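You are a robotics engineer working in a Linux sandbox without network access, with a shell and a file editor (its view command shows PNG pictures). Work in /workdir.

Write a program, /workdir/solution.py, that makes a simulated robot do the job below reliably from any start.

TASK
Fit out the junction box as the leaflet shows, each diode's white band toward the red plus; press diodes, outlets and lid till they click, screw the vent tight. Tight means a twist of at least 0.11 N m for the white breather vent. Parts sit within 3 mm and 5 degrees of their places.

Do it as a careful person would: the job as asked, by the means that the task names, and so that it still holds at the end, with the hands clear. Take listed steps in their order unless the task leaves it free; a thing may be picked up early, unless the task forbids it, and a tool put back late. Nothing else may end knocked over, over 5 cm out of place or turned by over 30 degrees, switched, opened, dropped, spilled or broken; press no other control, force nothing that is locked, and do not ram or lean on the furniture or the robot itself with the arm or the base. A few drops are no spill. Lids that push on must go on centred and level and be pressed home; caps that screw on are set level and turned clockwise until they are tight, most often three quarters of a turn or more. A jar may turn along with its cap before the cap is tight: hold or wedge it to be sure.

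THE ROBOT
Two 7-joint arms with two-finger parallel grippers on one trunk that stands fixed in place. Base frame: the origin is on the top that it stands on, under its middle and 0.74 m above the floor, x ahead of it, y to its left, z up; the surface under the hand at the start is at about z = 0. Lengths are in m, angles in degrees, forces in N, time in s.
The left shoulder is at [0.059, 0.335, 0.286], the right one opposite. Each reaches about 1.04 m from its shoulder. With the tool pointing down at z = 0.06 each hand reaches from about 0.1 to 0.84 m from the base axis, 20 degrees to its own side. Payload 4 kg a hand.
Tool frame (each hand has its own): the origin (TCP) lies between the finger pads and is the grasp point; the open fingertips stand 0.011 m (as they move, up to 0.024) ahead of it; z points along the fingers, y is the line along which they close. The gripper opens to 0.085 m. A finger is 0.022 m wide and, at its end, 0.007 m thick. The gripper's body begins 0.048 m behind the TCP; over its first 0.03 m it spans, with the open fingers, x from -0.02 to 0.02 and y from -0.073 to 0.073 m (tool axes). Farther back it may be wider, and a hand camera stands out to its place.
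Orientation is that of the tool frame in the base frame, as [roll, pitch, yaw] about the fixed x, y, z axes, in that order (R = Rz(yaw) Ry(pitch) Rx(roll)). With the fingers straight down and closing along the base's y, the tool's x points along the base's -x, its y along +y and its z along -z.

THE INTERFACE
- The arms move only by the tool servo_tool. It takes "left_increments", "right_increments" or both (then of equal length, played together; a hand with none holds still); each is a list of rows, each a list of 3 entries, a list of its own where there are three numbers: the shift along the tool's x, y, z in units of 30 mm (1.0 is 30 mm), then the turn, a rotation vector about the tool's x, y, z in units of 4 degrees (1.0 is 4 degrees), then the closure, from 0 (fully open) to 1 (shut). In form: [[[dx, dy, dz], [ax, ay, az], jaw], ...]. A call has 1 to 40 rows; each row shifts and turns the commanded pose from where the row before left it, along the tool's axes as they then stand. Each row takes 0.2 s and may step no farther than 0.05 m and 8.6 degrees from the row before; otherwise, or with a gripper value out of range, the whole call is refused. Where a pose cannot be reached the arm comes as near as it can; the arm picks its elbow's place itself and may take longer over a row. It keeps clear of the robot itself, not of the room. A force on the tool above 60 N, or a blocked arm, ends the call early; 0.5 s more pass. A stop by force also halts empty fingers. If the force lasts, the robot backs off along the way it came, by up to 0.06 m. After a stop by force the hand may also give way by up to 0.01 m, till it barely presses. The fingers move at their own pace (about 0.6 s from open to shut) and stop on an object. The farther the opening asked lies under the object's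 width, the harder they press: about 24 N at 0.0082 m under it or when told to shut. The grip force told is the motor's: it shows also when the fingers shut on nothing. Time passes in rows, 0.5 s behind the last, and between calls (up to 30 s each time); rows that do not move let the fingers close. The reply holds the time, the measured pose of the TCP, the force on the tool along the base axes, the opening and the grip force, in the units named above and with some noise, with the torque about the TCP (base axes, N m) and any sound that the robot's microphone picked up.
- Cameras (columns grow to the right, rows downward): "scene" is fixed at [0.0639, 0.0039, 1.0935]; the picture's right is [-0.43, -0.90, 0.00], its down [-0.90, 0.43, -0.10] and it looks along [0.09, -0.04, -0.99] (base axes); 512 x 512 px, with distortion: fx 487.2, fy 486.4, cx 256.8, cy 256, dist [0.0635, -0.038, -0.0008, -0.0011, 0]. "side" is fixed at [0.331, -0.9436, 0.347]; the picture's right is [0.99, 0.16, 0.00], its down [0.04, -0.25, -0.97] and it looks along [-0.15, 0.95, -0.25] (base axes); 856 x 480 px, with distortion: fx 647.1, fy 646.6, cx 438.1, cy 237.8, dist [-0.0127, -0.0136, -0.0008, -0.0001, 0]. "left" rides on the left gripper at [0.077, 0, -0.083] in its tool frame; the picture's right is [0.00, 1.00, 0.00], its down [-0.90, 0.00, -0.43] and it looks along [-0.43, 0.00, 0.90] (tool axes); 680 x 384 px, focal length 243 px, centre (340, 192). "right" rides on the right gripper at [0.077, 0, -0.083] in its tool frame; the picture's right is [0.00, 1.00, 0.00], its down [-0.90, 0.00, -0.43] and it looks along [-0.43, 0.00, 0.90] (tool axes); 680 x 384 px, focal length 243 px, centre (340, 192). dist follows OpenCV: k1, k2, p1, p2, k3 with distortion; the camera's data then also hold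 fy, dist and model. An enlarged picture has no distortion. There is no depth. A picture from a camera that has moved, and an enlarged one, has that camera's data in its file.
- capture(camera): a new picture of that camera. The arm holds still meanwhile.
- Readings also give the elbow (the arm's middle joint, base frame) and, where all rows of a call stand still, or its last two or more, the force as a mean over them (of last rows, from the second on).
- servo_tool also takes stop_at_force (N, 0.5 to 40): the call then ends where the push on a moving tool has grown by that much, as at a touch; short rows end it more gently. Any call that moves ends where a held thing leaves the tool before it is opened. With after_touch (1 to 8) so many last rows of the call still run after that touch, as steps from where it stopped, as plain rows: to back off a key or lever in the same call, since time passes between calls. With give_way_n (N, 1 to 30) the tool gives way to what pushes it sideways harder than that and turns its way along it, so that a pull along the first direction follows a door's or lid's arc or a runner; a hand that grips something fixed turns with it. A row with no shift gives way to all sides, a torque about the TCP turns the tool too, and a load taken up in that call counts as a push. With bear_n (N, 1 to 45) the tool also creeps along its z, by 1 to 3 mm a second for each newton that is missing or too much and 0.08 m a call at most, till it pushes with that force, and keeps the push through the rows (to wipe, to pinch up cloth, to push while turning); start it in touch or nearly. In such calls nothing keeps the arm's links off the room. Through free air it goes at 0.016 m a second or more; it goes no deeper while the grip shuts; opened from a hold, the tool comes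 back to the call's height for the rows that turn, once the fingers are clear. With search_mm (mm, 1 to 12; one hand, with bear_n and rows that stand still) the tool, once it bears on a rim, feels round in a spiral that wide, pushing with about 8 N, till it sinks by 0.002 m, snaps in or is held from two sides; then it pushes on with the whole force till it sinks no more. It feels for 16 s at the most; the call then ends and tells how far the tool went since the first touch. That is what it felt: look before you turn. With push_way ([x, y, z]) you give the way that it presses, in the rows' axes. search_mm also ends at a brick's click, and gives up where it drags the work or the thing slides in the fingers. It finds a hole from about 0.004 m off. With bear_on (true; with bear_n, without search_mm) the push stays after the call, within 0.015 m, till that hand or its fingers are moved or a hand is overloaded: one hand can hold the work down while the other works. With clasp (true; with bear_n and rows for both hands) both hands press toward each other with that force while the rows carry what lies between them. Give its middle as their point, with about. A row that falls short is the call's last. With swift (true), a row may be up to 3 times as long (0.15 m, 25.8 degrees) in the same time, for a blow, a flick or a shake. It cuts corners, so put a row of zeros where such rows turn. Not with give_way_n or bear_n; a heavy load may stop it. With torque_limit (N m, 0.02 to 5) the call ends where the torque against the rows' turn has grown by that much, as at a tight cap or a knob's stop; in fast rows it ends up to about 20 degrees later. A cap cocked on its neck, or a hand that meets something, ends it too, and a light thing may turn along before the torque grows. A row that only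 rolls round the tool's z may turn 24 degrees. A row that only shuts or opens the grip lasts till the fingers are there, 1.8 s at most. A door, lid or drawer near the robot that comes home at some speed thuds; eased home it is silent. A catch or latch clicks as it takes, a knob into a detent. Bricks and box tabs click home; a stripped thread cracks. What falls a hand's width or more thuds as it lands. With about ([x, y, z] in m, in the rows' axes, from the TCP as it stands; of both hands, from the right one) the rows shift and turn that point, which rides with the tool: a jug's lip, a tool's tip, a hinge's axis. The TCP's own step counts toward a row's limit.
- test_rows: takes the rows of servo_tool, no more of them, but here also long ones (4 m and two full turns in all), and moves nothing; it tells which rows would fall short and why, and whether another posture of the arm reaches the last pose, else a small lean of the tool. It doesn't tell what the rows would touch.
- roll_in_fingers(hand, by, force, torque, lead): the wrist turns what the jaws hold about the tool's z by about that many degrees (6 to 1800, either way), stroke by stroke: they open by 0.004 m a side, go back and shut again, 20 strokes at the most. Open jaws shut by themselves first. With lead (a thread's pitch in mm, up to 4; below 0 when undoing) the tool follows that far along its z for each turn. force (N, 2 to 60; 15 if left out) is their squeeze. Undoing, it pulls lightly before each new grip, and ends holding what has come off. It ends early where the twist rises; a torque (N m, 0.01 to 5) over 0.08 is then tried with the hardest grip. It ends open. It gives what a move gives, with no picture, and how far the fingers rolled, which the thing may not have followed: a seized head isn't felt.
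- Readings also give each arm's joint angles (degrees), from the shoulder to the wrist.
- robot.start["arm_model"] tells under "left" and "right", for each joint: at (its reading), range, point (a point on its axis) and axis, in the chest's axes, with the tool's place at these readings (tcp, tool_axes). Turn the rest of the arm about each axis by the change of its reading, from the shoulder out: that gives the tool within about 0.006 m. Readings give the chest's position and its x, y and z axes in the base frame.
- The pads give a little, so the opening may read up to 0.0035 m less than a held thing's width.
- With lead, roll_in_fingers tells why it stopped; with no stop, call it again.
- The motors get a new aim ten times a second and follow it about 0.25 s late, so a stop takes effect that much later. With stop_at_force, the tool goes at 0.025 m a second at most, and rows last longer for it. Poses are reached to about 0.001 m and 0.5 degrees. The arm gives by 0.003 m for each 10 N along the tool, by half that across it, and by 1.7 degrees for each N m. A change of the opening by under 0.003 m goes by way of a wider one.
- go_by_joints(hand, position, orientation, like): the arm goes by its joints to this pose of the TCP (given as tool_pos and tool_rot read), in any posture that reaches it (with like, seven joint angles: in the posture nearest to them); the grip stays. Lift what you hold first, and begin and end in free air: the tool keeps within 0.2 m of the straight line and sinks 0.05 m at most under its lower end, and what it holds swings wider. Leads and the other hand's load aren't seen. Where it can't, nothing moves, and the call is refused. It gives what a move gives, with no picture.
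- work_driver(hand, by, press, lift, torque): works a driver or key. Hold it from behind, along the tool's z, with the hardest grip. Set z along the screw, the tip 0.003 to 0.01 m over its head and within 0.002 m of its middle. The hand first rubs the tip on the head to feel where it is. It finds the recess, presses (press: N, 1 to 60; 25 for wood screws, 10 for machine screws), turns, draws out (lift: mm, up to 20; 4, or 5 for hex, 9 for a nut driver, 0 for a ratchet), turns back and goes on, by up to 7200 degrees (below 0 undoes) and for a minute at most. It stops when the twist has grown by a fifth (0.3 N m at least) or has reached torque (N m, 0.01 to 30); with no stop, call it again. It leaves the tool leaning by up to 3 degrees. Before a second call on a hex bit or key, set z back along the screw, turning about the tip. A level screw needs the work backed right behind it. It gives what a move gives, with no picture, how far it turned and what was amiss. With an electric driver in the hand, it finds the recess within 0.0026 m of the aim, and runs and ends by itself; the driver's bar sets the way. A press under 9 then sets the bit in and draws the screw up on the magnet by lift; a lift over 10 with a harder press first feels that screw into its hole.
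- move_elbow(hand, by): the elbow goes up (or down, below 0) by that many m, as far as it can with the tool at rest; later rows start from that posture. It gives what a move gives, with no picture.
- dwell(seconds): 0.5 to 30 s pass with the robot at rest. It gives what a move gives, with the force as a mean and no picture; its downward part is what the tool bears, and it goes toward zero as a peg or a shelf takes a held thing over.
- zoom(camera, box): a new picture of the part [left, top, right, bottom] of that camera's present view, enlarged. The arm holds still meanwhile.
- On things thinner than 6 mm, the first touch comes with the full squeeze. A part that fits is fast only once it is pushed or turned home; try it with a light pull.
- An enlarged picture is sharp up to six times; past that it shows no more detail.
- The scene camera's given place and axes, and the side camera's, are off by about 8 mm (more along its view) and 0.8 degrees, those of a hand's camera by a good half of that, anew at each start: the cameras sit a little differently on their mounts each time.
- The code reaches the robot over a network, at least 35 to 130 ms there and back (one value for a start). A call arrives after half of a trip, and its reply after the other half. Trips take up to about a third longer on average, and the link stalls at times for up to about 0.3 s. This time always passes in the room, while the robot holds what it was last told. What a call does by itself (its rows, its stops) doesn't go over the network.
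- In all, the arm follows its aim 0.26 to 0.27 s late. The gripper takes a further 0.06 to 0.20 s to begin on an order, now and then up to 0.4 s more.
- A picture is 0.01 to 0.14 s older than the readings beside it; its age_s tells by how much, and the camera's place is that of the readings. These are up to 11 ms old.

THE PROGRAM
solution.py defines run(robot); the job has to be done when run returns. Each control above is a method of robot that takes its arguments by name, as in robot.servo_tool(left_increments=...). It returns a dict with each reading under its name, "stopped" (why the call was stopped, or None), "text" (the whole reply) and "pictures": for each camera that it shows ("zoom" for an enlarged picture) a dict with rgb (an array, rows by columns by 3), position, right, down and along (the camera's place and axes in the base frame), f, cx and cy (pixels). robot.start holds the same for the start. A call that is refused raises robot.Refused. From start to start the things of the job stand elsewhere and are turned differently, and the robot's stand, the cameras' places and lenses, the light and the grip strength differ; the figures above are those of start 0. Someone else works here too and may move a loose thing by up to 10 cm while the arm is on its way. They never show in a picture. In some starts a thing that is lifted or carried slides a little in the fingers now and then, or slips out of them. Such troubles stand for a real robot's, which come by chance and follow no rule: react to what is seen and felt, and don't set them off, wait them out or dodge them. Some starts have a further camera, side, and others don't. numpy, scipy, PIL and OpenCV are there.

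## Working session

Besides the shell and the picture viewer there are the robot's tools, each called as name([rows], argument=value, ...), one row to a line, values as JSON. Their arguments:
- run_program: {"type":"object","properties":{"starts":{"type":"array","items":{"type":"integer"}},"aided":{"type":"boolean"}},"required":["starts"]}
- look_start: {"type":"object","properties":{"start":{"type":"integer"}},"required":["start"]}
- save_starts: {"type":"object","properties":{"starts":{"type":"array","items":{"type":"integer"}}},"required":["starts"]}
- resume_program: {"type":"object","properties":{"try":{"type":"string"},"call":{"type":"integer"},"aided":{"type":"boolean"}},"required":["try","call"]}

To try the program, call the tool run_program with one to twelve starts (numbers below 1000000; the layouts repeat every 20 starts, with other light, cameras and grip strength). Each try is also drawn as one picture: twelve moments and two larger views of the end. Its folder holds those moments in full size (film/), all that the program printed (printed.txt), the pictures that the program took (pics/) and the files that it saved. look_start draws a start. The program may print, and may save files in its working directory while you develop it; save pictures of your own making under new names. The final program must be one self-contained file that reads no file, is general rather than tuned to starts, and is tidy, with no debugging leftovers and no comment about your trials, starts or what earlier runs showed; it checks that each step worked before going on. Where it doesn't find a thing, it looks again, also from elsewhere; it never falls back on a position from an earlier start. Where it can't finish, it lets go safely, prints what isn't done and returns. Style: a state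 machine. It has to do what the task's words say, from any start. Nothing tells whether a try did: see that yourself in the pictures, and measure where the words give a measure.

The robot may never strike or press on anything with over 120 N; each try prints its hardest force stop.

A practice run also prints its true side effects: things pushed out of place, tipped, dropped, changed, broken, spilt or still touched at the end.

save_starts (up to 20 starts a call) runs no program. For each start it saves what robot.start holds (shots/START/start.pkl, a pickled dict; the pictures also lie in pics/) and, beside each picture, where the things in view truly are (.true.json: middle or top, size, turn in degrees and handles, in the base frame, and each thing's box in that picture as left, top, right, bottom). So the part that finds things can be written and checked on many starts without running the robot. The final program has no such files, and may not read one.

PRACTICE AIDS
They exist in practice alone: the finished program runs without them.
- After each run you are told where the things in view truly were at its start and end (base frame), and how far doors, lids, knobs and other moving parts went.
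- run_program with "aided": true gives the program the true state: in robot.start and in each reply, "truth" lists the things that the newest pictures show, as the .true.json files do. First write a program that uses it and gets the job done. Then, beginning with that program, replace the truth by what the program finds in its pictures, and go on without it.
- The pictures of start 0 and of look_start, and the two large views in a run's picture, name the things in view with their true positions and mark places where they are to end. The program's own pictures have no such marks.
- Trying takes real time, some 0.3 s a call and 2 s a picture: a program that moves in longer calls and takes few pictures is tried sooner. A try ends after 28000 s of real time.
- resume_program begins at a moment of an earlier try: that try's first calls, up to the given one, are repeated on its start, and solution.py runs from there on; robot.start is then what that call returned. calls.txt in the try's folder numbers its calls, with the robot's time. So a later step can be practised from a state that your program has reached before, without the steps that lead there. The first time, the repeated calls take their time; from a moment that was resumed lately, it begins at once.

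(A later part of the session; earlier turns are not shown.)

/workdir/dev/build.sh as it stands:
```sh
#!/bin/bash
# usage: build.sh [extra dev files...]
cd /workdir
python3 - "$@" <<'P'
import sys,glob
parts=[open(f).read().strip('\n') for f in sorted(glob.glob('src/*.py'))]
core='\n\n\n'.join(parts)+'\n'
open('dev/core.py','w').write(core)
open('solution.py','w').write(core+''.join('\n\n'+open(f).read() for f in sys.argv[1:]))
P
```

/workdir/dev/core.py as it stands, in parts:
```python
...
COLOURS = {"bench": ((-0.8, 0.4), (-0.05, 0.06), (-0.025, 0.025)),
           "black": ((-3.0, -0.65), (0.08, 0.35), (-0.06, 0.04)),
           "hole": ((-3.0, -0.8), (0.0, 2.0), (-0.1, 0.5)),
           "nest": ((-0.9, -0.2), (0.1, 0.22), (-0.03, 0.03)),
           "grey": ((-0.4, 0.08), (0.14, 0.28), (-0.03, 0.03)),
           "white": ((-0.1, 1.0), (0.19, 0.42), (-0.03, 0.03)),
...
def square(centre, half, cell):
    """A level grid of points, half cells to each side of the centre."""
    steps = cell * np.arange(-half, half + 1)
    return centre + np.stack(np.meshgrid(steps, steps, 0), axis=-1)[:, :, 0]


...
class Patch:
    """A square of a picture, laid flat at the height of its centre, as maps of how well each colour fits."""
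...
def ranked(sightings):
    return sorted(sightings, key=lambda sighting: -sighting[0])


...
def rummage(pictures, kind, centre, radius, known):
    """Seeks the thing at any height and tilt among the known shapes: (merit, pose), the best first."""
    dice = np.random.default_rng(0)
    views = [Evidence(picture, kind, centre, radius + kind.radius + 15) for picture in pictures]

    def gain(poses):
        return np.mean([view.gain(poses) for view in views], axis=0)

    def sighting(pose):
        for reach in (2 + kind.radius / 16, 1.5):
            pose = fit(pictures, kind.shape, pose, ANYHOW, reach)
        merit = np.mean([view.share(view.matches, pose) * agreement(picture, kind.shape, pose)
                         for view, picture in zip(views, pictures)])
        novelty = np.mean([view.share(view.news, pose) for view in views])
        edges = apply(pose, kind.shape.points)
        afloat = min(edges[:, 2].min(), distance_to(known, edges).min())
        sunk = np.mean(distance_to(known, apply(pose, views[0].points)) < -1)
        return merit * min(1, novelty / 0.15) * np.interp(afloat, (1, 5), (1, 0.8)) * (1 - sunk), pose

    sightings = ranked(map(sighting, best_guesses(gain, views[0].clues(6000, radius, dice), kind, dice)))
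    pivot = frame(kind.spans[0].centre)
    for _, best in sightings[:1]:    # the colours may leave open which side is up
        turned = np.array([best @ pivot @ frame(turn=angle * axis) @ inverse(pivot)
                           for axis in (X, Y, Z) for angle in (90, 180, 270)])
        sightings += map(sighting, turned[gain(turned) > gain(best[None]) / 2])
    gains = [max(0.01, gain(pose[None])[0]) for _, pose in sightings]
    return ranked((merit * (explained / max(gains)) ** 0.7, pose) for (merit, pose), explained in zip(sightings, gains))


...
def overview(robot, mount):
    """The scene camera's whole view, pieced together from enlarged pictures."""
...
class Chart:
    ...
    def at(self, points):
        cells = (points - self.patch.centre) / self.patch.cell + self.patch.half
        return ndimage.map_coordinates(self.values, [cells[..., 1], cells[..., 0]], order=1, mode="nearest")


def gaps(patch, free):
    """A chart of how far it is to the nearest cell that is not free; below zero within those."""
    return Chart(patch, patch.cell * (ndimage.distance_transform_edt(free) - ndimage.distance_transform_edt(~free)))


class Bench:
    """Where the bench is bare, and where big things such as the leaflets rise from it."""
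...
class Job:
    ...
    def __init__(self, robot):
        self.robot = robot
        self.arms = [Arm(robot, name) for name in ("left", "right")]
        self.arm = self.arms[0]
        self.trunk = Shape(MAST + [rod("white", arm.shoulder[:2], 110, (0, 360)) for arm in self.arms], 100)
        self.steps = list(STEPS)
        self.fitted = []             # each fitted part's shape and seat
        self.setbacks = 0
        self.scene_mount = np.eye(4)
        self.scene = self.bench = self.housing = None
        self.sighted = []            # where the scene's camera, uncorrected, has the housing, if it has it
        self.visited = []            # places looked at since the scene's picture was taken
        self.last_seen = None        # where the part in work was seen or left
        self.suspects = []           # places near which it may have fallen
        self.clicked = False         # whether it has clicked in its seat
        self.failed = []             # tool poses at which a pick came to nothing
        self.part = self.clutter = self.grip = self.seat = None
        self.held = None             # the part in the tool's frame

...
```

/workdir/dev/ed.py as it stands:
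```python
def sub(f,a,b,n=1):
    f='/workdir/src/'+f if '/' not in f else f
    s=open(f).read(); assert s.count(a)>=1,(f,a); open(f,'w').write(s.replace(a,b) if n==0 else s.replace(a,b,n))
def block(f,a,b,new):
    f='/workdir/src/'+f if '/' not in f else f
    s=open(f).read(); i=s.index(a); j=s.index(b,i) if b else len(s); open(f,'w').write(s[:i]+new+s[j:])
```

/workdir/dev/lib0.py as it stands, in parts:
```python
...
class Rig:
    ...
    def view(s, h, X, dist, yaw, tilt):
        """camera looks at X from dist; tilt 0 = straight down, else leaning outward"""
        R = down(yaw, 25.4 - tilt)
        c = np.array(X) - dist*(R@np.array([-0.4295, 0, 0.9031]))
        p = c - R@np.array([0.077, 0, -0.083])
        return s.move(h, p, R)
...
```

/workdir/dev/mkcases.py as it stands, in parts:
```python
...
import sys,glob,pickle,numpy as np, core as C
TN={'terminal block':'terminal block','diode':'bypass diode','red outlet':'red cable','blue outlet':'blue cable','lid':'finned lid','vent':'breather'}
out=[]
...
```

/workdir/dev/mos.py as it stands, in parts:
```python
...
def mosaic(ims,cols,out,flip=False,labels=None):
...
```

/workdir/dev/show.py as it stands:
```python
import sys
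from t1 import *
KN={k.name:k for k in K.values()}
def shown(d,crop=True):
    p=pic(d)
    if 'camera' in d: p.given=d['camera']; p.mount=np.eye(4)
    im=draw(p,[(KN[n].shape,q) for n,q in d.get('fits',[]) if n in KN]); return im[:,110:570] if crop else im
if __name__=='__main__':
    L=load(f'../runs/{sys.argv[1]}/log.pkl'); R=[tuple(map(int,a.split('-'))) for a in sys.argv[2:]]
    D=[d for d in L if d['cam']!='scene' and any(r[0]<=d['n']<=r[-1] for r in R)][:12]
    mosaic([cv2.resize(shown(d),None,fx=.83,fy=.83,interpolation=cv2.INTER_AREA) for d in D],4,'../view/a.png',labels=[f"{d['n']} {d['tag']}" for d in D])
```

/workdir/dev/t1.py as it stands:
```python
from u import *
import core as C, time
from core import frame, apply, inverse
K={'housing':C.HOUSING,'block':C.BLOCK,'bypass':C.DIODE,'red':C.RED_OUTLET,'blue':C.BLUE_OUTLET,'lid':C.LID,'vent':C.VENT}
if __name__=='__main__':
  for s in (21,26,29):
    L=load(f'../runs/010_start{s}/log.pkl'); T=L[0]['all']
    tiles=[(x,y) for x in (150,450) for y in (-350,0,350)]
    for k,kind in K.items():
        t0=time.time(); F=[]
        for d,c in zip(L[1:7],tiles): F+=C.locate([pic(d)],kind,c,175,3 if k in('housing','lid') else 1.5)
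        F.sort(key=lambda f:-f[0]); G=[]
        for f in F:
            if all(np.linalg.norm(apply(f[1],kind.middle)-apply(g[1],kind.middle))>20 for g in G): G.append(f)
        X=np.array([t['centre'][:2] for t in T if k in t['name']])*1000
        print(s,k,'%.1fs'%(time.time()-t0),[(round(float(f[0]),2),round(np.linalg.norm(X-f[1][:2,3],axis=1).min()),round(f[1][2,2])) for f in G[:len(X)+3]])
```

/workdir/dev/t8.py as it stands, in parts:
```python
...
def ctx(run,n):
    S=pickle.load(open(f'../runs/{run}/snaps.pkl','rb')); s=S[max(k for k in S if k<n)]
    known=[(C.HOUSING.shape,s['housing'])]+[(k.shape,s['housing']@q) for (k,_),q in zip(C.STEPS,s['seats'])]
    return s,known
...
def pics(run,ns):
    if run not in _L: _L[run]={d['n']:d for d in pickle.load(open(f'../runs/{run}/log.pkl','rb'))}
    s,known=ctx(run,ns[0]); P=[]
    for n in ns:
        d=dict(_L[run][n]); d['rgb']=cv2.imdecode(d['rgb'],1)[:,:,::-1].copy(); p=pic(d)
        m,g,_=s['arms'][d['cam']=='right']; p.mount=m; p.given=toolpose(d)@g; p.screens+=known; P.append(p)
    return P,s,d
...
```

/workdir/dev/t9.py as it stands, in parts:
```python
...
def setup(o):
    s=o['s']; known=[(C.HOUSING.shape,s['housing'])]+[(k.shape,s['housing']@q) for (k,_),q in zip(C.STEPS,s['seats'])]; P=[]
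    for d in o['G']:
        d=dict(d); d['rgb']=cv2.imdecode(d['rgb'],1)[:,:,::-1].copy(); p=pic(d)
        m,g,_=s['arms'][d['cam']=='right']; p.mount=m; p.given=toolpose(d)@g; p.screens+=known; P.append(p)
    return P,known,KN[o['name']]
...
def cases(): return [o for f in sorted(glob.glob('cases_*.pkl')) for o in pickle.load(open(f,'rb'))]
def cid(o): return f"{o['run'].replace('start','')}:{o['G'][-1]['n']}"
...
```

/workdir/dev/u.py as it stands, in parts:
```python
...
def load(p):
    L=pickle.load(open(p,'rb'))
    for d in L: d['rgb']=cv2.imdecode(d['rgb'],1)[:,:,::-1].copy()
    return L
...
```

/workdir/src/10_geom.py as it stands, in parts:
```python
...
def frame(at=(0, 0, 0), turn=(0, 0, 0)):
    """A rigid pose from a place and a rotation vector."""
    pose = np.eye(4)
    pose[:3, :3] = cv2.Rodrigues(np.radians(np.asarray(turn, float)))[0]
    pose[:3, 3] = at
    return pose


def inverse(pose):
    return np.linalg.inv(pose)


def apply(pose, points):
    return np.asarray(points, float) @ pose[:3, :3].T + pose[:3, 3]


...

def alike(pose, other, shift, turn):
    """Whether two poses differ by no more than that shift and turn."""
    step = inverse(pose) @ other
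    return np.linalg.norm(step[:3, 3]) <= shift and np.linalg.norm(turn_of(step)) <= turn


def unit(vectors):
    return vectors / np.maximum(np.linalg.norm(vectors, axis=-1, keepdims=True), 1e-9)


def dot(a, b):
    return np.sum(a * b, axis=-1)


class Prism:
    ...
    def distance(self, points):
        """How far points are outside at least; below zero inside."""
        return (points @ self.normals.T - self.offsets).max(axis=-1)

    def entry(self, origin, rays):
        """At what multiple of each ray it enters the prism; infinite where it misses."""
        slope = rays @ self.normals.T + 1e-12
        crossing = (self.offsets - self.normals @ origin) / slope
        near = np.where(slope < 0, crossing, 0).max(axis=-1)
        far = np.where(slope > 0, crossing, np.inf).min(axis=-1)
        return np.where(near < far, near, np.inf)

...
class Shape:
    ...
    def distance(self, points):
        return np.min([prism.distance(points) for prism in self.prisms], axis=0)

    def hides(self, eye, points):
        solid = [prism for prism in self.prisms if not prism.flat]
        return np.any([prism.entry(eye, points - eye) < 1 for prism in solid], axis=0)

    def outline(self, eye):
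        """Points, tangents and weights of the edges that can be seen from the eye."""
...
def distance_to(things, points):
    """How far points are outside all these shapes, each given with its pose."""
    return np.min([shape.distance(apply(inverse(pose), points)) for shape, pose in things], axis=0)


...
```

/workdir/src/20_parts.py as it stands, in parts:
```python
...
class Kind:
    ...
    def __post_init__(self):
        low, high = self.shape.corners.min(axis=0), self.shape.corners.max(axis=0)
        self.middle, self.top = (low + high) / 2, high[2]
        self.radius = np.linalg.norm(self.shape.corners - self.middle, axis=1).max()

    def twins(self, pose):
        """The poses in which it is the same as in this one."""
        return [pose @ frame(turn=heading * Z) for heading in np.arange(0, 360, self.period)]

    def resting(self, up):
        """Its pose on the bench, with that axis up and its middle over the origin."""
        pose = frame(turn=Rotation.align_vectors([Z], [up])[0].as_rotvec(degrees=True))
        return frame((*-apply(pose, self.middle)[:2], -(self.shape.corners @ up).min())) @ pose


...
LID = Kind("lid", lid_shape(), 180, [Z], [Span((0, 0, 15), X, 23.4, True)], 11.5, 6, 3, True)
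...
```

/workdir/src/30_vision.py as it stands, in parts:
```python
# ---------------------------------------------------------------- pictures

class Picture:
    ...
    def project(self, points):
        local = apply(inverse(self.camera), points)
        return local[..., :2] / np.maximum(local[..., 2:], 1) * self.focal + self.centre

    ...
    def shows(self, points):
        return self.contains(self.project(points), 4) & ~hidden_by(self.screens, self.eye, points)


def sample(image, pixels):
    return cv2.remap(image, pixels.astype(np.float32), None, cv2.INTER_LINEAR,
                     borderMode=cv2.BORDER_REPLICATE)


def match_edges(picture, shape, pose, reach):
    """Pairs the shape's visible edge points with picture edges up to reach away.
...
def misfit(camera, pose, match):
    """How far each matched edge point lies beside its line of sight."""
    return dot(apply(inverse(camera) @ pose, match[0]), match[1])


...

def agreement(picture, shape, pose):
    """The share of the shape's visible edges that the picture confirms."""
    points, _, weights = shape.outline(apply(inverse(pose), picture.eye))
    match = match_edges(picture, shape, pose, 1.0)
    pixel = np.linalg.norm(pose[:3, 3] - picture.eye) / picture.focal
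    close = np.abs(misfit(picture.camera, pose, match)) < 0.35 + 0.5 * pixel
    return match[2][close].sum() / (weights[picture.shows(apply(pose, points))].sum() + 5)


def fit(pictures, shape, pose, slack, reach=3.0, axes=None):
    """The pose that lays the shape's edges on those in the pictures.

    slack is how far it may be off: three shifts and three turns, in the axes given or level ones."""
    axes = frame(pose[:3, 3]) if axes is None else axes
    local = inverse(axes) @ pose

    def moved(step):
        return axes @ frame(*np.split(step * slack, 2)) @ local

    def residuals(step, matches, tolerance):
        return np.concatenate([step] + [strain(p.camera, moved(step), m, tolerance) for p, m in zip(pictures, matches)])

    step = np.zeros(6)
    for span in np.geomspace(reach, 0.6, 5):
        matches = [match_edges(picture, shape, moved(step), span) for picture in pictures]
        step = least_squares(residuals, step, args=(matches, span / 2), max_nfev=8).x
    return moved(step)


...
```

View /workdir/view/a.png

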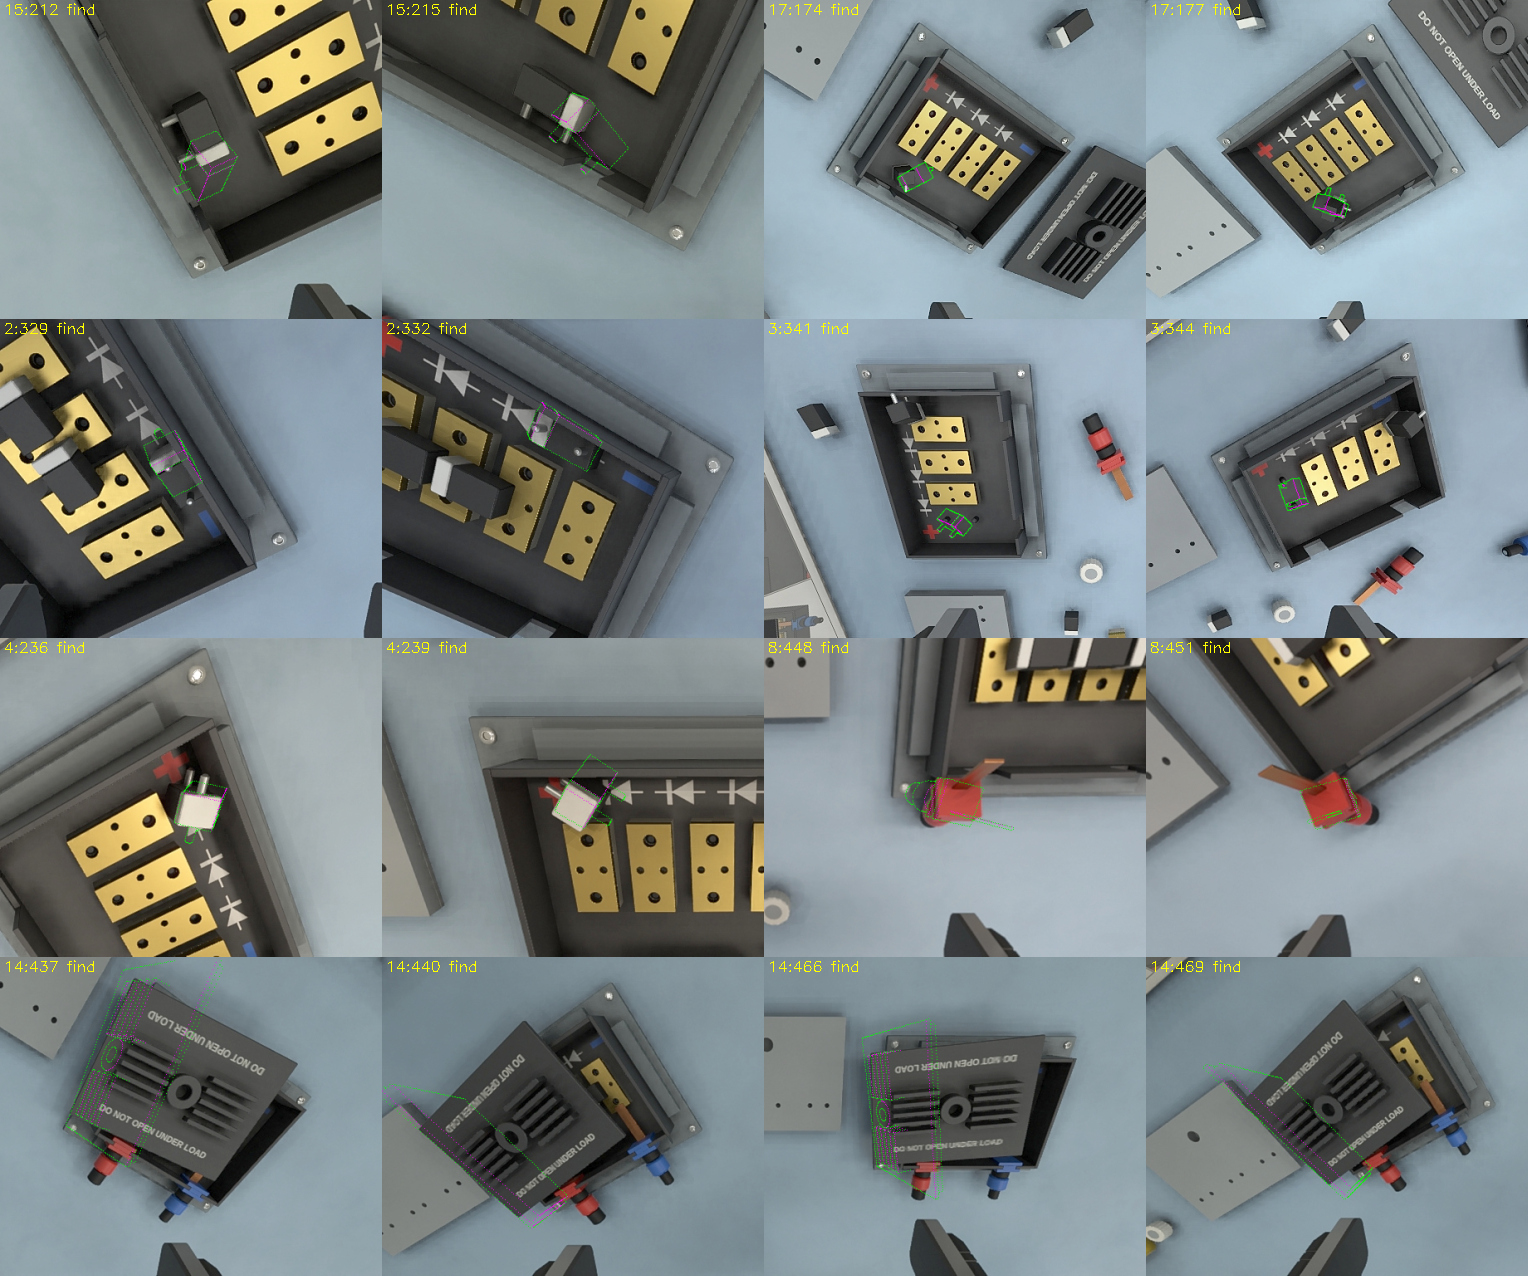

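```bash
cd /workdir && grep -B9 "do not hold" runs/020_start15/trace.txt | cut -c1-200; echo; grep -E "^==|rummage|locate|SETBACK|DROPPED" runs/020_start3/trace.txt | sed -n 8,52p | grep -vE "CARRY|PICK|FIND" | sed -E 's/terminal block/blk/; s/, / /g; s/\) \(.*//'; python3 - <<'P'
import json,glob
for f in glob.glob('/workdir/shots/17/pics/*scene*.true.json')+glob.glob('/workdir/shots/17/pics/*side*.true.json'):
    d=json.load(open(f)); d=d if isinstance(d,list) else d.get('things',d)
    for t in d:
        if not any(k in t['name'] for k in('brass','bypass','outlet','vent')): print(t['name'],t.get('centre') or t.get('middle') or t.get('top'),t.get('size'))
P
cd dev; cat > t12.py <<'P'
from show import *
def scene(run):
    L=[d for d in pickle.load(open(f'../runs/{run}/log.pkl','rb')) if d['cam']=='scene'][:9]
    for d in L: d['rgb']=cv2.imdecode(d['rgb'],1)[:,:,::-1].copy()
    w=dict(L[4]); sc=179/512; w.update(f=L[4]['f']*sc,cx=166+L[4]['cx']*sc,cy=166+L[4]['cy']*sc,rgb=np.zeros((512,512,3)))
    class R:
        start={'pictures':{'scene':w}}; it=iter(L)
        def zoom(self,**k): return {'pictures':{'zoom':next(self.it)}}
    S=pickle.load(open(f'../runs/{run}/snaps.pkl','rb')); s=[S[k] for k in sorted(S) if S[k]['state']=='find'][0]
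    return C.overview(R(),s['scene_mount']),s
if __name__=='__main__':
    ims=[]
    for run in sys.argv[1:]:
        p,s=scene(run); b=C.Bench(p,s['housing']); pa=b.gaps.patch
        G=C.square(np.array([300,0,0.]),400,2); im=C.sample(p.rgb,p.project(G))[:,:,::-1].astype(np.uint8); h=b.heights.at(G)
        for lv,col in((1,(0,255,0)),(100,(0,255,255)),(200,(0,0,255))): cv2.drawContours(im,cv2.findContours((h>lv).astype(np.uint8),1,1)[0],-1,col,1)
        im=np.ascontiguousarray(im.transpose(1,0,2)[::-1,::-1])[150:650,20:780]
        for y in range(-700,701,100): cv2.putText(im,str(y),(380-y//2-10,495),0,.35,(0,0,255))
        for x in range(-100,801,100): cv2.putText(im,str(x),(0,400-x//2+3),0,.35,(0,0,255))
        ims.append(im)
    mosaic(ims,2,'../view/a.png',labels=sys.argv[1:])
P
python3 t12.py 020_start17 020_start3 020_start19 020_start14
```

```text
== PICK diode call 404 cpu 327
 #406 738.9  r  [340.4, -94.0, 97.5] F [-0.1, -0.7, -0.1] M [0.02, 0.01, 0.0] w 31.1 0.2 left_mean force: [0.06, -0.24, -0.28] | right_mean force: [0.13, -0.01, 0.09]
   fit diode [-0.08, 0.08, 0.02, -0.39, 1.07, 0.16] 0.77
 #408 741.4  r {'stop_at_force': 4} [338.5, -97.6, 62.3] F [0.7, 0.2, 1.0] M [0.02, 0.0, -0.03] w 31.1 0.0 
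   fit diode [-0.14, 0.1, 0.26, -2.25, -1.84, -0.02] 0.65
 #410 743.2  r {'stop_at_force': 4} [339.9, -97.4, 42.8] F [0.6, 0.5, 0.4] M [-0.01, 0.03, 0.03] w 31.1 0.1 
   fit diode [-0.71, 0.66, -0.1, 1.37, 2.71, 0.05] 0.72
 #412 749.0  r  [337.2, -96.1, 43.9] F [-5.2, 2.0, 2.5] M [-0.23, -0.29, 0.7] w 21.6 38.6 left_mean force: [0.12, 0.01, 0.01] | right_mean force: [-4.09, 1.71, 2.1]
 #413 750.3  r  [335.4, -96.9, 56.0] F [-8.8, 1.8, 4.2] M [-0.23, -0.15, 0.78] w 14.4 39.2 
!! SETBACK the fingers do not hold the diode

== CHECK blk call 65 cpu 24
   locate blk [(0.83 [244.2 176.9 -0.1] [0.0 -0.02 1.0]
== INSERT blk call 87 cpu 28
== CHECK blk call 91 cpu 28
   locate blk [(0.8 [128.7 -29.8 0.1] [0.0 0.0 1.0]
   DROPPED at [5.49 48.44 0.0]
!! SETBACK dropped on purpose
== RECOVER blk call 113 cpu 32
   locate blk []
   rummage #121 blk 90 [(0.75 [384.0 -22.0 20.0] [-0.0 -1.0 0.0]
   locate blk []
   rummage #127 blk 37 [(0.81 [384.0 -22.0 19.0] [-0.0 1.0 -0.0]
== SET_DOWN blk call 134 cpu 53
   locate blk [(0.84 [179.4 72.3 9.1] [0.0 1.0 0.0]
== SET_DOWN blk call 157 cpu 54
   locate blk [(0.76 [161.1 165.5 0.1] [-0.0 -0.03 1.0]
== INSERT blk call 185 cpu 56
== CHECK blk call 189 cpu 56
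   locate blk [(0.73 [191.0 65.3 0.1] [-0.0 0.0 1.0]
   DROPPED at [-44.29 28.64 0.0]
!! SETBACK dropped on purpose
== RECOVER blk call 222 cpu 70
   locate blk []
   rummage #230 blk 90 [(0.75 [352.0 -70.0 20.0] [0.0 1.0 0.0]
   locate blk []
   rummage #236 blk 37 [(0.73 [352.0 -70.0 19.0] [0.0 -1.0 -0.0]
== SET_DOWN blk call 246 cpu 92
finned lid [0.289, -0.24, 0.011] [0.132, 0.1, 0.022]
junction box leaflet [0.537, -0.08, 0.133] [0.42, 0.193, 0.265]
diode board [0.308, 0.11, 0.006] [0.136, 0.1, 0.012]
junction box housing [0.278, -0.08, 0.021] [0.132, 0.1, 0.03]
scrap tray [0.328, 0.33, 0.015] [0.11, 0.13, 0.03]
roller leaflet [0.537, 0.48, 0.133] [0.42, 0.193, 0.265]
finned lid [0.289, -0.24, 0.011] [0.132, 0.1, 0.022]
junction box leaflet [0.537, -0.08, 0.133] [0.42, 0.193, 0.265]
diode board [0.308, 0.11, 0.006] [0.136, 0.1, 0.012]
junction box housing [0.278, -0.08, 0.021] [0.132, 0.1, 0.03]
scrap tray [0.328, 0.33, 0.015] [0.11, 0.13, 0.03]
roller leaflet [0.537, 0.48, 0.133] [0.42, 0.193, 0.265]
```

View /workdir/view/a.png

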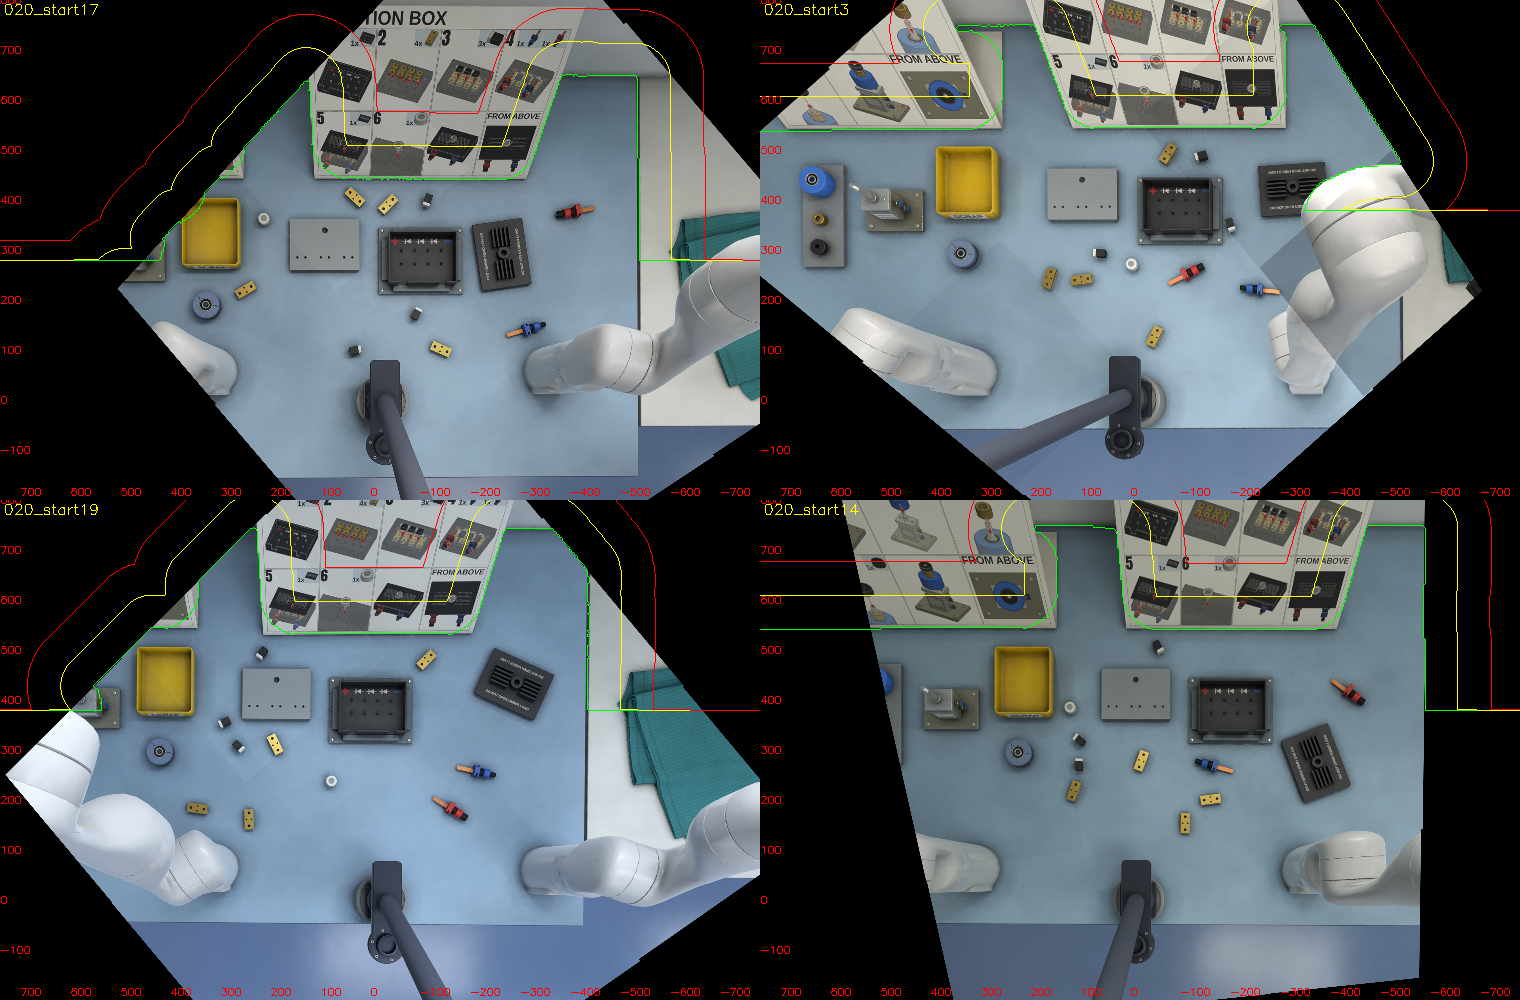

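View /workdir/start0/pics/000_side.png

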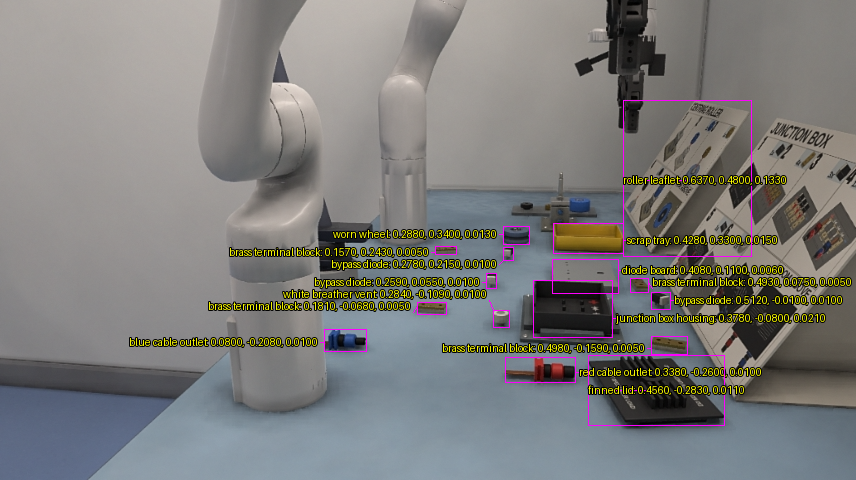

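```bash
cd /workdir/dev && cp ../src/37_stray.py old_stray.txt && cat > ../src/37_stray.py <<'P'
# ---------------------------------------------------------------- finding a thing that lies anyhow

SLOPES, SHADES = (0.55, 0.85), (1.6, 0.8, 0.0)    # the less a face looks up, the darker it may be
SLANTS = 12                  # how many directions of edges are told apart
SAMPLES = 60                 # how many points of its edges, and of its surface, stand for a view of a thing
ANYHOW = np.array([4, 4, 4, 12, 12, 12])


def sphere(count):
    """Evenly spread directions."""
    height, angle = 1 - (2 * np.arange(count) + 1) / count, np.arange(count) * np.pi * (3 - 5 ** 0.5)
    return np.c_[np.sqrt(1 - height ** 2) * np.cos(angle), np.sqrt(1 - height ** 2) * np.sin(angle), height]


def spread(weights):
    """Indices that share the weights out evenly."""
    return np.searchsorted(np.cumsum(weights), (np.arange(SAMPLES) + 0.5) / SAMPLES * weights.sum())


def slant_of(vectors):
    return np.round(np.arctan2(vectors[..., 1], vectors[..., 0]) / np.pi * SLANTS).astype(int) % SLANTS


class Looks:
    """What a kind of thing shows of its edges and its surface, seen from each of many directions."""

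    def __init__(self, kind):
        self.kind, shape = kind, kind.shape
        self.cell = kind.radius ** 0.5 / 2.4
        ends = shape.corners.min(axis=0) - 1, shape.corners.max(axis=0) + 1
        points = np.random.default_rng(0).uniform(*ends, (40000, 3))
        points = points[np.abs(shape.distance(points) - 0.3) < 0.25][:600]
        prisms = [min(shape.prisms, key=lambda prism: prism.distance(point)) for point in points]
        self.skin, self.normals, colours = map(np.array, zip(*[
            (point, prism.normal_at(point), prism.colour.replace("ivory", "cream"))
            for point, prism in zip(points, prisms) if prism.colour not in ("steel", "hole")]))
        self.colours, self.layers, counts = np.unique(colours, return_inverse=True, return_counts=True)
        self.weights = counts[self.layers] ** -0.5
        self.directions = sphere(400)
        self.edges, self.tangents, self.spots, sizes = map(np.array, zip(*map(self._aspect, self.directions)))
        self.usual_size = sizes.mean(axis=0)
        self.sizes = np.sqrt(sizes / self.usual_size)

    def facing(self, eye):
        """How much each point of the surface counts as seen from the eye."""
        squareness = np.maximum(0, dot(self.normals, unit(eye - self.skin)))
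        return self.weights * squareness * ~self.kind.shape.hides(eye, self.skin)

    def _aspect(self, direction):
        eye = self.kind.middle + 250 * direction
        (points, tangents, weights), facing = self.kind.shape.outline(eye), self.facing(eye)
        return points[spread(weights)], tangents[spread(weights)], spread(facing), (weights.sum(), facing.sum())

    def attitudes(self):
        """Poses with the thing's middle at the origin, turned every way."""
        step = 115 * self.cell / self.kind.radius
        ups = [up for up in [*self.kind.ups, *sphere(round(41000 / step ** 2))] if up[2] > 0.6 or self.kind is not LID]
        spins = np.array([frame(turn=heading * Z) for heading in np.arange(0, 360, step)])
        return np.concatenate([spins @ upturned(up) @ frame(-self.kind.middle) for up in ups])


class Evidence:
    """What the edges and colours in one picture, beyond those of its known screens, say for a thing."""

    def __init__(self, picture, looks, centre, radius):
        self.picture, self.looks = picture, looks
        self.fine = max(3, round(looks.cell * picture.focal / np.linalg.norm(picture.eye - centre)))
        self.half = round(radius / looks.cell)
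        self.patch = Patch(picture, centre, self.half * looks.cell, looks.cell / self.fine)
        self.matches, self.news = self._colours()
        self.known = self._known_edges()
        edges = ndimage.maximum_filter(self._edges() * (1 - 0.55 * self.known), (1, self.fine + 1, self.fine + 1))
        merits = np.concatenate([(edges - 0.4) / 0.6, *(self.matches + self.news - 1)]) * self.clear
        merits = ndimage.uniform_filter(merits, (1, self.fine, self.fine))[:, ::self.fine, ::self.fine]
        self.merits = np.round(100 * merits).astype(np.int8)

    def flat(self, points):
        """Where points show in the patch, as columns and rows of its coarse cells."""
        eye, centre = self.picture.eye, self.patch.centre
        places = eye + (points - eye) * (centre[2] - eye[2]) / (points[..., 2:] - eye[2])
        return (places - centre)[..., :2] / self.looks.cell + self.half

    def _cells(self, points):
        cells = np.clip(np.round(self.fine * self.flat(points)).astype(int), 0, 2 * self.patch.half)
        return cells[..., 1], cells[..., 0]

    def _slants(self, points, tangents):
        return slant_of(self.flat(points + tangents) - self.flat(points))

    def _colours(self):
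        """Maps of where the thing's colours fit, in each shade, and of where they do so unexpectedly."""
        patch, eye = self.patch, self.picture.eye
        rays = patch.points[::2, ::2] - eye
        nearest, expected = np.full(rays.shape[:2], np.inf), np.full(rays.shape[:2], "bench", "U8")
        for shape, pose in self.picture.screens:
            for prism in shape.prisms:
                entry = prism.entry(apply(inverse(pose), eye), rays @ pose[:3, :3])
                expected[entry < nearest] = prism.colour
                nearest = np.minimum(entry, nearest)
        doubled = np.ix_(*[np.arange(len(patch.seen)) // 2] * 2)
        self.clear = patch.seen & (nearest[doubled] > 0.7)
        usual = np.max([np.maximum(patch.maps[colour], 0.6 * patch.match(colour, SHADES[0]))
                        * ndimage.binary_dilation(expected == colour)[doubled]
                        for colour in np.unique(expected) if colour in COLOURS], axis=0)
        matches = np.array([[patch.match(colour, shade) for colour in self.looks.colours] for shade in SHADES])
        size = round(4 * self.looks.kind.radius / patch.cell)
        widespread = 2 * ndimage.uniform_filter(matches * (1 - usual), (1, 1, size, size))
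        return matches, matches * (1 - np.clip(widespread, usual, 1))

    def _edges(self):
        """For each slant, a map of the picture's edges."""
        patch = self.patch
        tones = sample(self.picture.tones, self.picture.project(patch.points))
        pixel = np.linalg.norm(self.picture.eye - patch.centre) / self.picture.focal
        down, across = np.gradient(cv2.GaussianBlur(tones, (0, 0), 0.7), patch.cell / pixel / 2.5, axis=(0, 1))
        slope = np.sqrt(dot(down, down) + dot(across, across))
        twice = np.arctan2(-2 * dot(down, across), dot(down, down) - dot(across, across))
        slants = np.arange(SLANTS)[:, None, None] * 2 * np.pi / SLANTS
        crest = slope > 0.75 * ndimage.maximum_filter(slope, 3)
        return np.clip((slope - 0.25) / 0.6, 0, 1) * crest * np.clip(2.4 * np.cos(twice - slants) - 1.1, 0, 1)

    def _known_edges(self):
        marks = np.zeros((SLANTS, *self.patch.seen.shape), bool)
        for shape, pose in self.picture.screens:
            points, tangents, _ = shape.outline(apply(inverse(pose), self.picture.eye))
            points, tangents = apply(pose, points), tangents @ pose[:3, :3].T
            seen = self.picture.shows(points + 2 * unit(self.picture.eye - points))
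            marks[(self._slants(points, tangents)[seen], *self._cells(points[seen]))] = True
        size = 2 * round(1 / self.patch.cell) + 1
        return ndimage.maximum_filter(marks, (3, size, size), mode="wrap")

    def votes(self, attitudes, places):
        """Yields for each attitude how much speaks for the thing's middle being at each of the places."""
        looks, middle = self.looks, self.patch.centre
        turns, origins = attitudes[:, :3, :3].transpose(0, 2, 1), attitudes[:, None, :3, 3] + middle
        aspects = np.argmax(turns @ (self.picture.eye - middle) @ looks.directions.T, axis=1)
        edges, spots = looks.edges[aspects] @ turns + origins, looks.spots[aspects]
        shade = np.digitize((looks.normals[spots] @ turns)[..., 2], SLOPES)
        layers = np.stack([self._slants(edges, looks.tangents[aspects] @ turns),
                           SLANTS + shade * len(looks.colours) + looks.layers[spots]], axis=1)
        shifts = np.round(self.flat(places)).astype(int) - self.half
        first, size = shifts.min(axis=0), np.ptp(shifts, axis=0) + 1
        picks = (shifts - first) @ (1, size[0])
        cells = self.flat(np.stack([edges, looks.skin[spots] @ turns + origins], axis=1))
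        cells = np.clip(np.round(cells).astype(int) + first, 0, 2 * self.half + 1 - size)
        windows = np.lib.stride_tricks.sliding_window_view(self.merits, size[::-1], axis=(1, 2))
        for layer, cell, weights in zip(layers, cells, (looks.sizes[aspects] / SAMPLES / 100).astype(np.float32)):
            sums = windows[layer, cell[..., 1], cell[..., 0]].sum(axis=1, dtype=np.int16)
            yield (weights @ sums.reshape(2, -1))[picks]

    def tally(self, pose):
        """Of the edges and of the surface at this pose: how much is in view, is confirmed, and is so unexpectedly."""
        looks, picture = self.looks, self.picture
        eye = apply(inverse(pose), picture.eye)
        points, tangents, weights = looks.kind.shape.outline(eye)
        seen = picture.shows(apply(pose, points))
        points, tangents = apply(pose, points[seen]), tangents[seen] @ pose[:3, :3].T
        found = confirmed(picture, looks.kind.shape, pose)
        known = self.known[(self._slants(points, tangents), *self._cells(points))]
        skin = apply(pose, looks.skin)
        facing = looks.facing(eye) * picture.shows(skin)
        spots = (np.digitize(looks.normals @ pose[2, :3], SLOPES), looks.layers, *self._cells(skin))
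        return np.array([[weights[seen].sum(), facing.sum()], [found.sum(), facing @ self.matches[spots]],
                         [found[~known].sum(), facing @ self.news[spots]]]) / looks.usual_size


def best_guesses(views, looks, radius, count):
    """The distinct poses within radius of the views' centre that they speak for most."""
    attitudes, kind = looks.attitudes(), looks.kind
    level = square(views[0].patch.centre * (1, 1, 0), round(radius / looks.cell), looks.cell).reshape(-1, 3)
    places = np.concatenate([level + height * Z for height in np.arange(6, 68, 1.8 * looks.cell)])
    peaks = []
    for attitude, *votes in zip(attitudes, *[view.votes(attitudes, places) for view in views]):
        total = sum(votes) * (places[:, 2] + apply(attitude, kind.shape.corners)[:, 2].min() > -looks.cell)
        peaks.append((total.max(), frame(places[total.argmax()]) @ attitude))
    guesses = []
    for _, pose in ranked(peaks):
        if not any(kind.apart(pose, other) < 2.2 * looks.cell for other in guesses):
            guesses.append(pose)
        if len(guesses) == count:
            break
    return guesses


def rummage(pictures, kind, centre, radius, known, count=20):
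    """Seeks the thing at any height and tilt among the known shapes: (merit, pose), the best first."""
    looks, centre = Looks(kind), np.array([centre[0], centre[1], 25.0])
    views = [Evidence(picture, looks, centre, 1.2 * (radius + kind.radius) + 25) for picture in pictures]
    sightings = []
    for pose in best_guesses(views, looks, radius, count):
        for reach in (1.5 * looks.cell, 1.5):
            pose = fit(pictures, kind.shape, pose, ANYHOW, reach)
        T = np.mean([view.tally(pose) for view in views], axis=0)
        edges = apply(pose, kind.shape.points)
        afloat = min(edges[:, 2].min(), distance_to(known, edges).min())
        sunk = np.mean(distance_to(known, apply(pose, looks.skin)) < -1)
        sightings.append(((T, afloat, sunk), pose))
    return sightings
P
cat > /tmp/e.py <<'P'
from ed import *
sub('10_geom.py','''    def entry(self''','''    def normal_at(self, point):
        return self.normals[np.argmax(self.normals @ point - self.offsets)]

    def entry(self''')
sub('10_geom.py','''def alike(''','''def upturned(axis):
    """The least turn that makes an axis point up."""
    return frame(turn=Rotation.align_vectors([Z], [axis])[0].as_rotvec(degrees=True))


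def alike(''')
sub('20_parts.py','pose = frame(turn=Rotation.align_vectors([Z], [up])[0].as_rotvec(degrees=True))','pose = upturned(up)')
sub('20_parts.py','''        return [pose @ frame(turn=heading * Z) for heading in np.arange(0, 360, self.period)]
''','''        return pose @ self.symmetries

    def apart(self, pose, other):
        """How far its corners are in one pose from those in the other."""
        return np.linalg.norm((self.twins(pose) - other) @ self.bounds, axis=1).mean(axis=1).min()
''')
sub('20_parts.py','''        self.radius = np''','''        self.bounds = np.array(list(itertools.product(*zip(low, high), [1]))).T
        self.symmetries = np.array([frame(turn=heading * Z) for heading in np.arange(0, 360, self.period)])
        self.radius = np''')
block('30_vision.py','def agreement(','def fit(','''def confirmed(picture, shape, pose):
    """For each of the shape's visible edge points, with what weight the picture confirms it."""
    match = match_edges(picture, shape, pose, 1.0)
    pixel = np.linalg.norm(pose[:3, 3] - picture.eye) / picture.focal
    return match[2] * (np.abs(misfit(picture.camera, pose, match)) < 0.35 + 0.5 * pixel)


def agreement(picture, shape, pose):
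    """The share of the shape's visible edges that the picture confirms."""
    points, _, weights = shape.outline(apply(inverse(pose), picture.eye))
    return confirmed(picture, shape, pose).sum() / (weights[picture.shows(apply(pose, points))].sum() + 5)


''')
P
PYTHONPATH=/workdir/dev python3 /tmp/e.py && ./build.sh && cat > t13.py <<'P'
from t9 import *
def okf(o,kind,q): return any(np.linalg.norm(C.apply(q,kind.middle)-c)<3 and abs(np.degrees(np.arccos(np.clip(q[2,2],-1,1)))-tl)<12 for c,tl in o['T'])
def one(o):
    P,known,kind=setup(o); t=time.process_time(); c=o['c']; r=min(o['r'],35)
    if o['r']==90 and o['near']: c=o['near'][0][0]+(15,-12,0)
    S=C.rummage(P,kind,c,r,known); t=time.process_time()-t
    return dict(id=cid(o),name=o['name'],r=round(o['r']),near=len(o['near']),t=round(t),S=[(f,q,okf(o,kind,q)) for f,q in S])
def merit(f):
    T,afloat,sunk=f; seen,conf,new=T
    return ((conf+new)/2-0.35*seen).sum()*np.interp(afloat,(1,5),(1,.8))*(1-sunk)
def report(R):
    for r in R:
        M=[merit(f) for f,q,k in r['S']]; K=[k for f,q,k in r['S']]
        print(r['id'],r['name'][:5],r['r'],'t',r['t'],'first',K.index(True) if True in K else '-','good %.2f bad %.2f'%(max([m for m,k in zip(M,K) if k]+[-1]),max([m for m,k in zip(M,K) if not k]+[-1])))
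if __name__=='__main__':
    O=[o for o in cases() if (any(a==cid(o) for a in sys.argv[1:]) or (o['run'][:3] in sys.argv[1:] and any(c[2]>12.5 for c,t in o['near']) and not (o['run']=='020_start15' and o['G'][0]['n']>400)))]
    with mp.Pool(2) as pool: R=pool.map(one,O,1)
    pickle.dump(R,open('t13.pkl','wb')); report(R)
P
time OMP_NUM_THREADS=1 python3 t13.py 020
```

```text
020_0:463 vent 90 t 8 first 0 good 1.16 bad 0.85
020_0:469 vent 29 t 8 first 0 good 1.06 bad 0.59
020_14:440 lid 90 t 14 first 1 good 0.95 bad 0.48
020_14:457 lid 90 t 15 first 0 good 0.99 bad 0.56
020_14:469 lid 98 t 15 first 0 good 0.93 bad 0.41
020_15:209 diode 90 t 7 first 0 good 0.59 bad 0.50
020_15:215 diode 31 t 8 first 0 good 0.75 bad 0.56
020_15:284 diode 90 t 8 first 0 good 0.61 bad 0.48
020_15:290 diode 31 t 9 first 0 good 0.69 bad 0.53
020_15:319 diode 90 t 8 first 0 good 0.65 bad 0.50
020_15:325 diode 31 t 9 first 0 good 0.71 bad 0.54
020_17:177 diode 90 t 7 first 0 good 0.48 bad 0.35
020_17:220 diode 90 t 7 first 0 good 0.58 bad 0.43
020_2:324 diode 90 t 7 first 0 good 0.48 bad 0.40
020_2:332 diode 31 t 8 first 0 good 0.39 bad 0.34
020_2:367 diode 90 t 7 first 0 good 0.44 bad 0.32
020_2:373 diode 31 t 9 first 0 good 0.49 bad 0.43
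020_3:121 termi 90 t 7 first 0 good 0.73 bad 0.48
020_3:127 termi 37 t 9 first 0 good 0.70 bad 0.67
020_3:230 termi 90 t 7 first 0 good 0.93 bad 0.64
020_3:236 termi 37 t 8 first 0 good 0.91 bad 0.50
020_3:344 diode 90 t 7 first 0 good 0.55 bad 0.45
020_3:423 diode 90 t 7 first 0 good 0.65 bad 0.52
020_3:458 diode 90 t 7 first 0 good 0.76 bad 0.49
020_3:488 diode 31 t 8 first 0 good 0.80 bad 0.62
020_3:641 diode 90 t 7 first 0 good 0.51 bad 0.43
020_3:671 diode 90 t 7 first 0 good 0.51 bad 0.46
020_3:2729 diode 90 t 7 first 0 good 0.70 bad 0.57
020_3:2735 diode 31 t 9 first 0 good 0.75 bad 0.65
020_4:233 diode 90 t 7 first 1 good 0.54 bad 0.56
020_4:239 diode 31 t 8 first 3 good 0.65 bad 0.55
020_4:249 diode 31 t 8 first 0 good 0.72 bad 0.59
020_8:445 red o 90 t 11 first 0 good 0.57 bad 0.30
020_8:451 red o 55 t 12 first 0 good 0.68 bad 0.35
020_8:468 red o 90 t 11 first 0 good 0.48 bad 0.27
020_8:474 red o 55 t 13 first 0 good 0.63 bad 0.32
real	2m41.602s
user	5m8.733s
sys	0m7.033s
```

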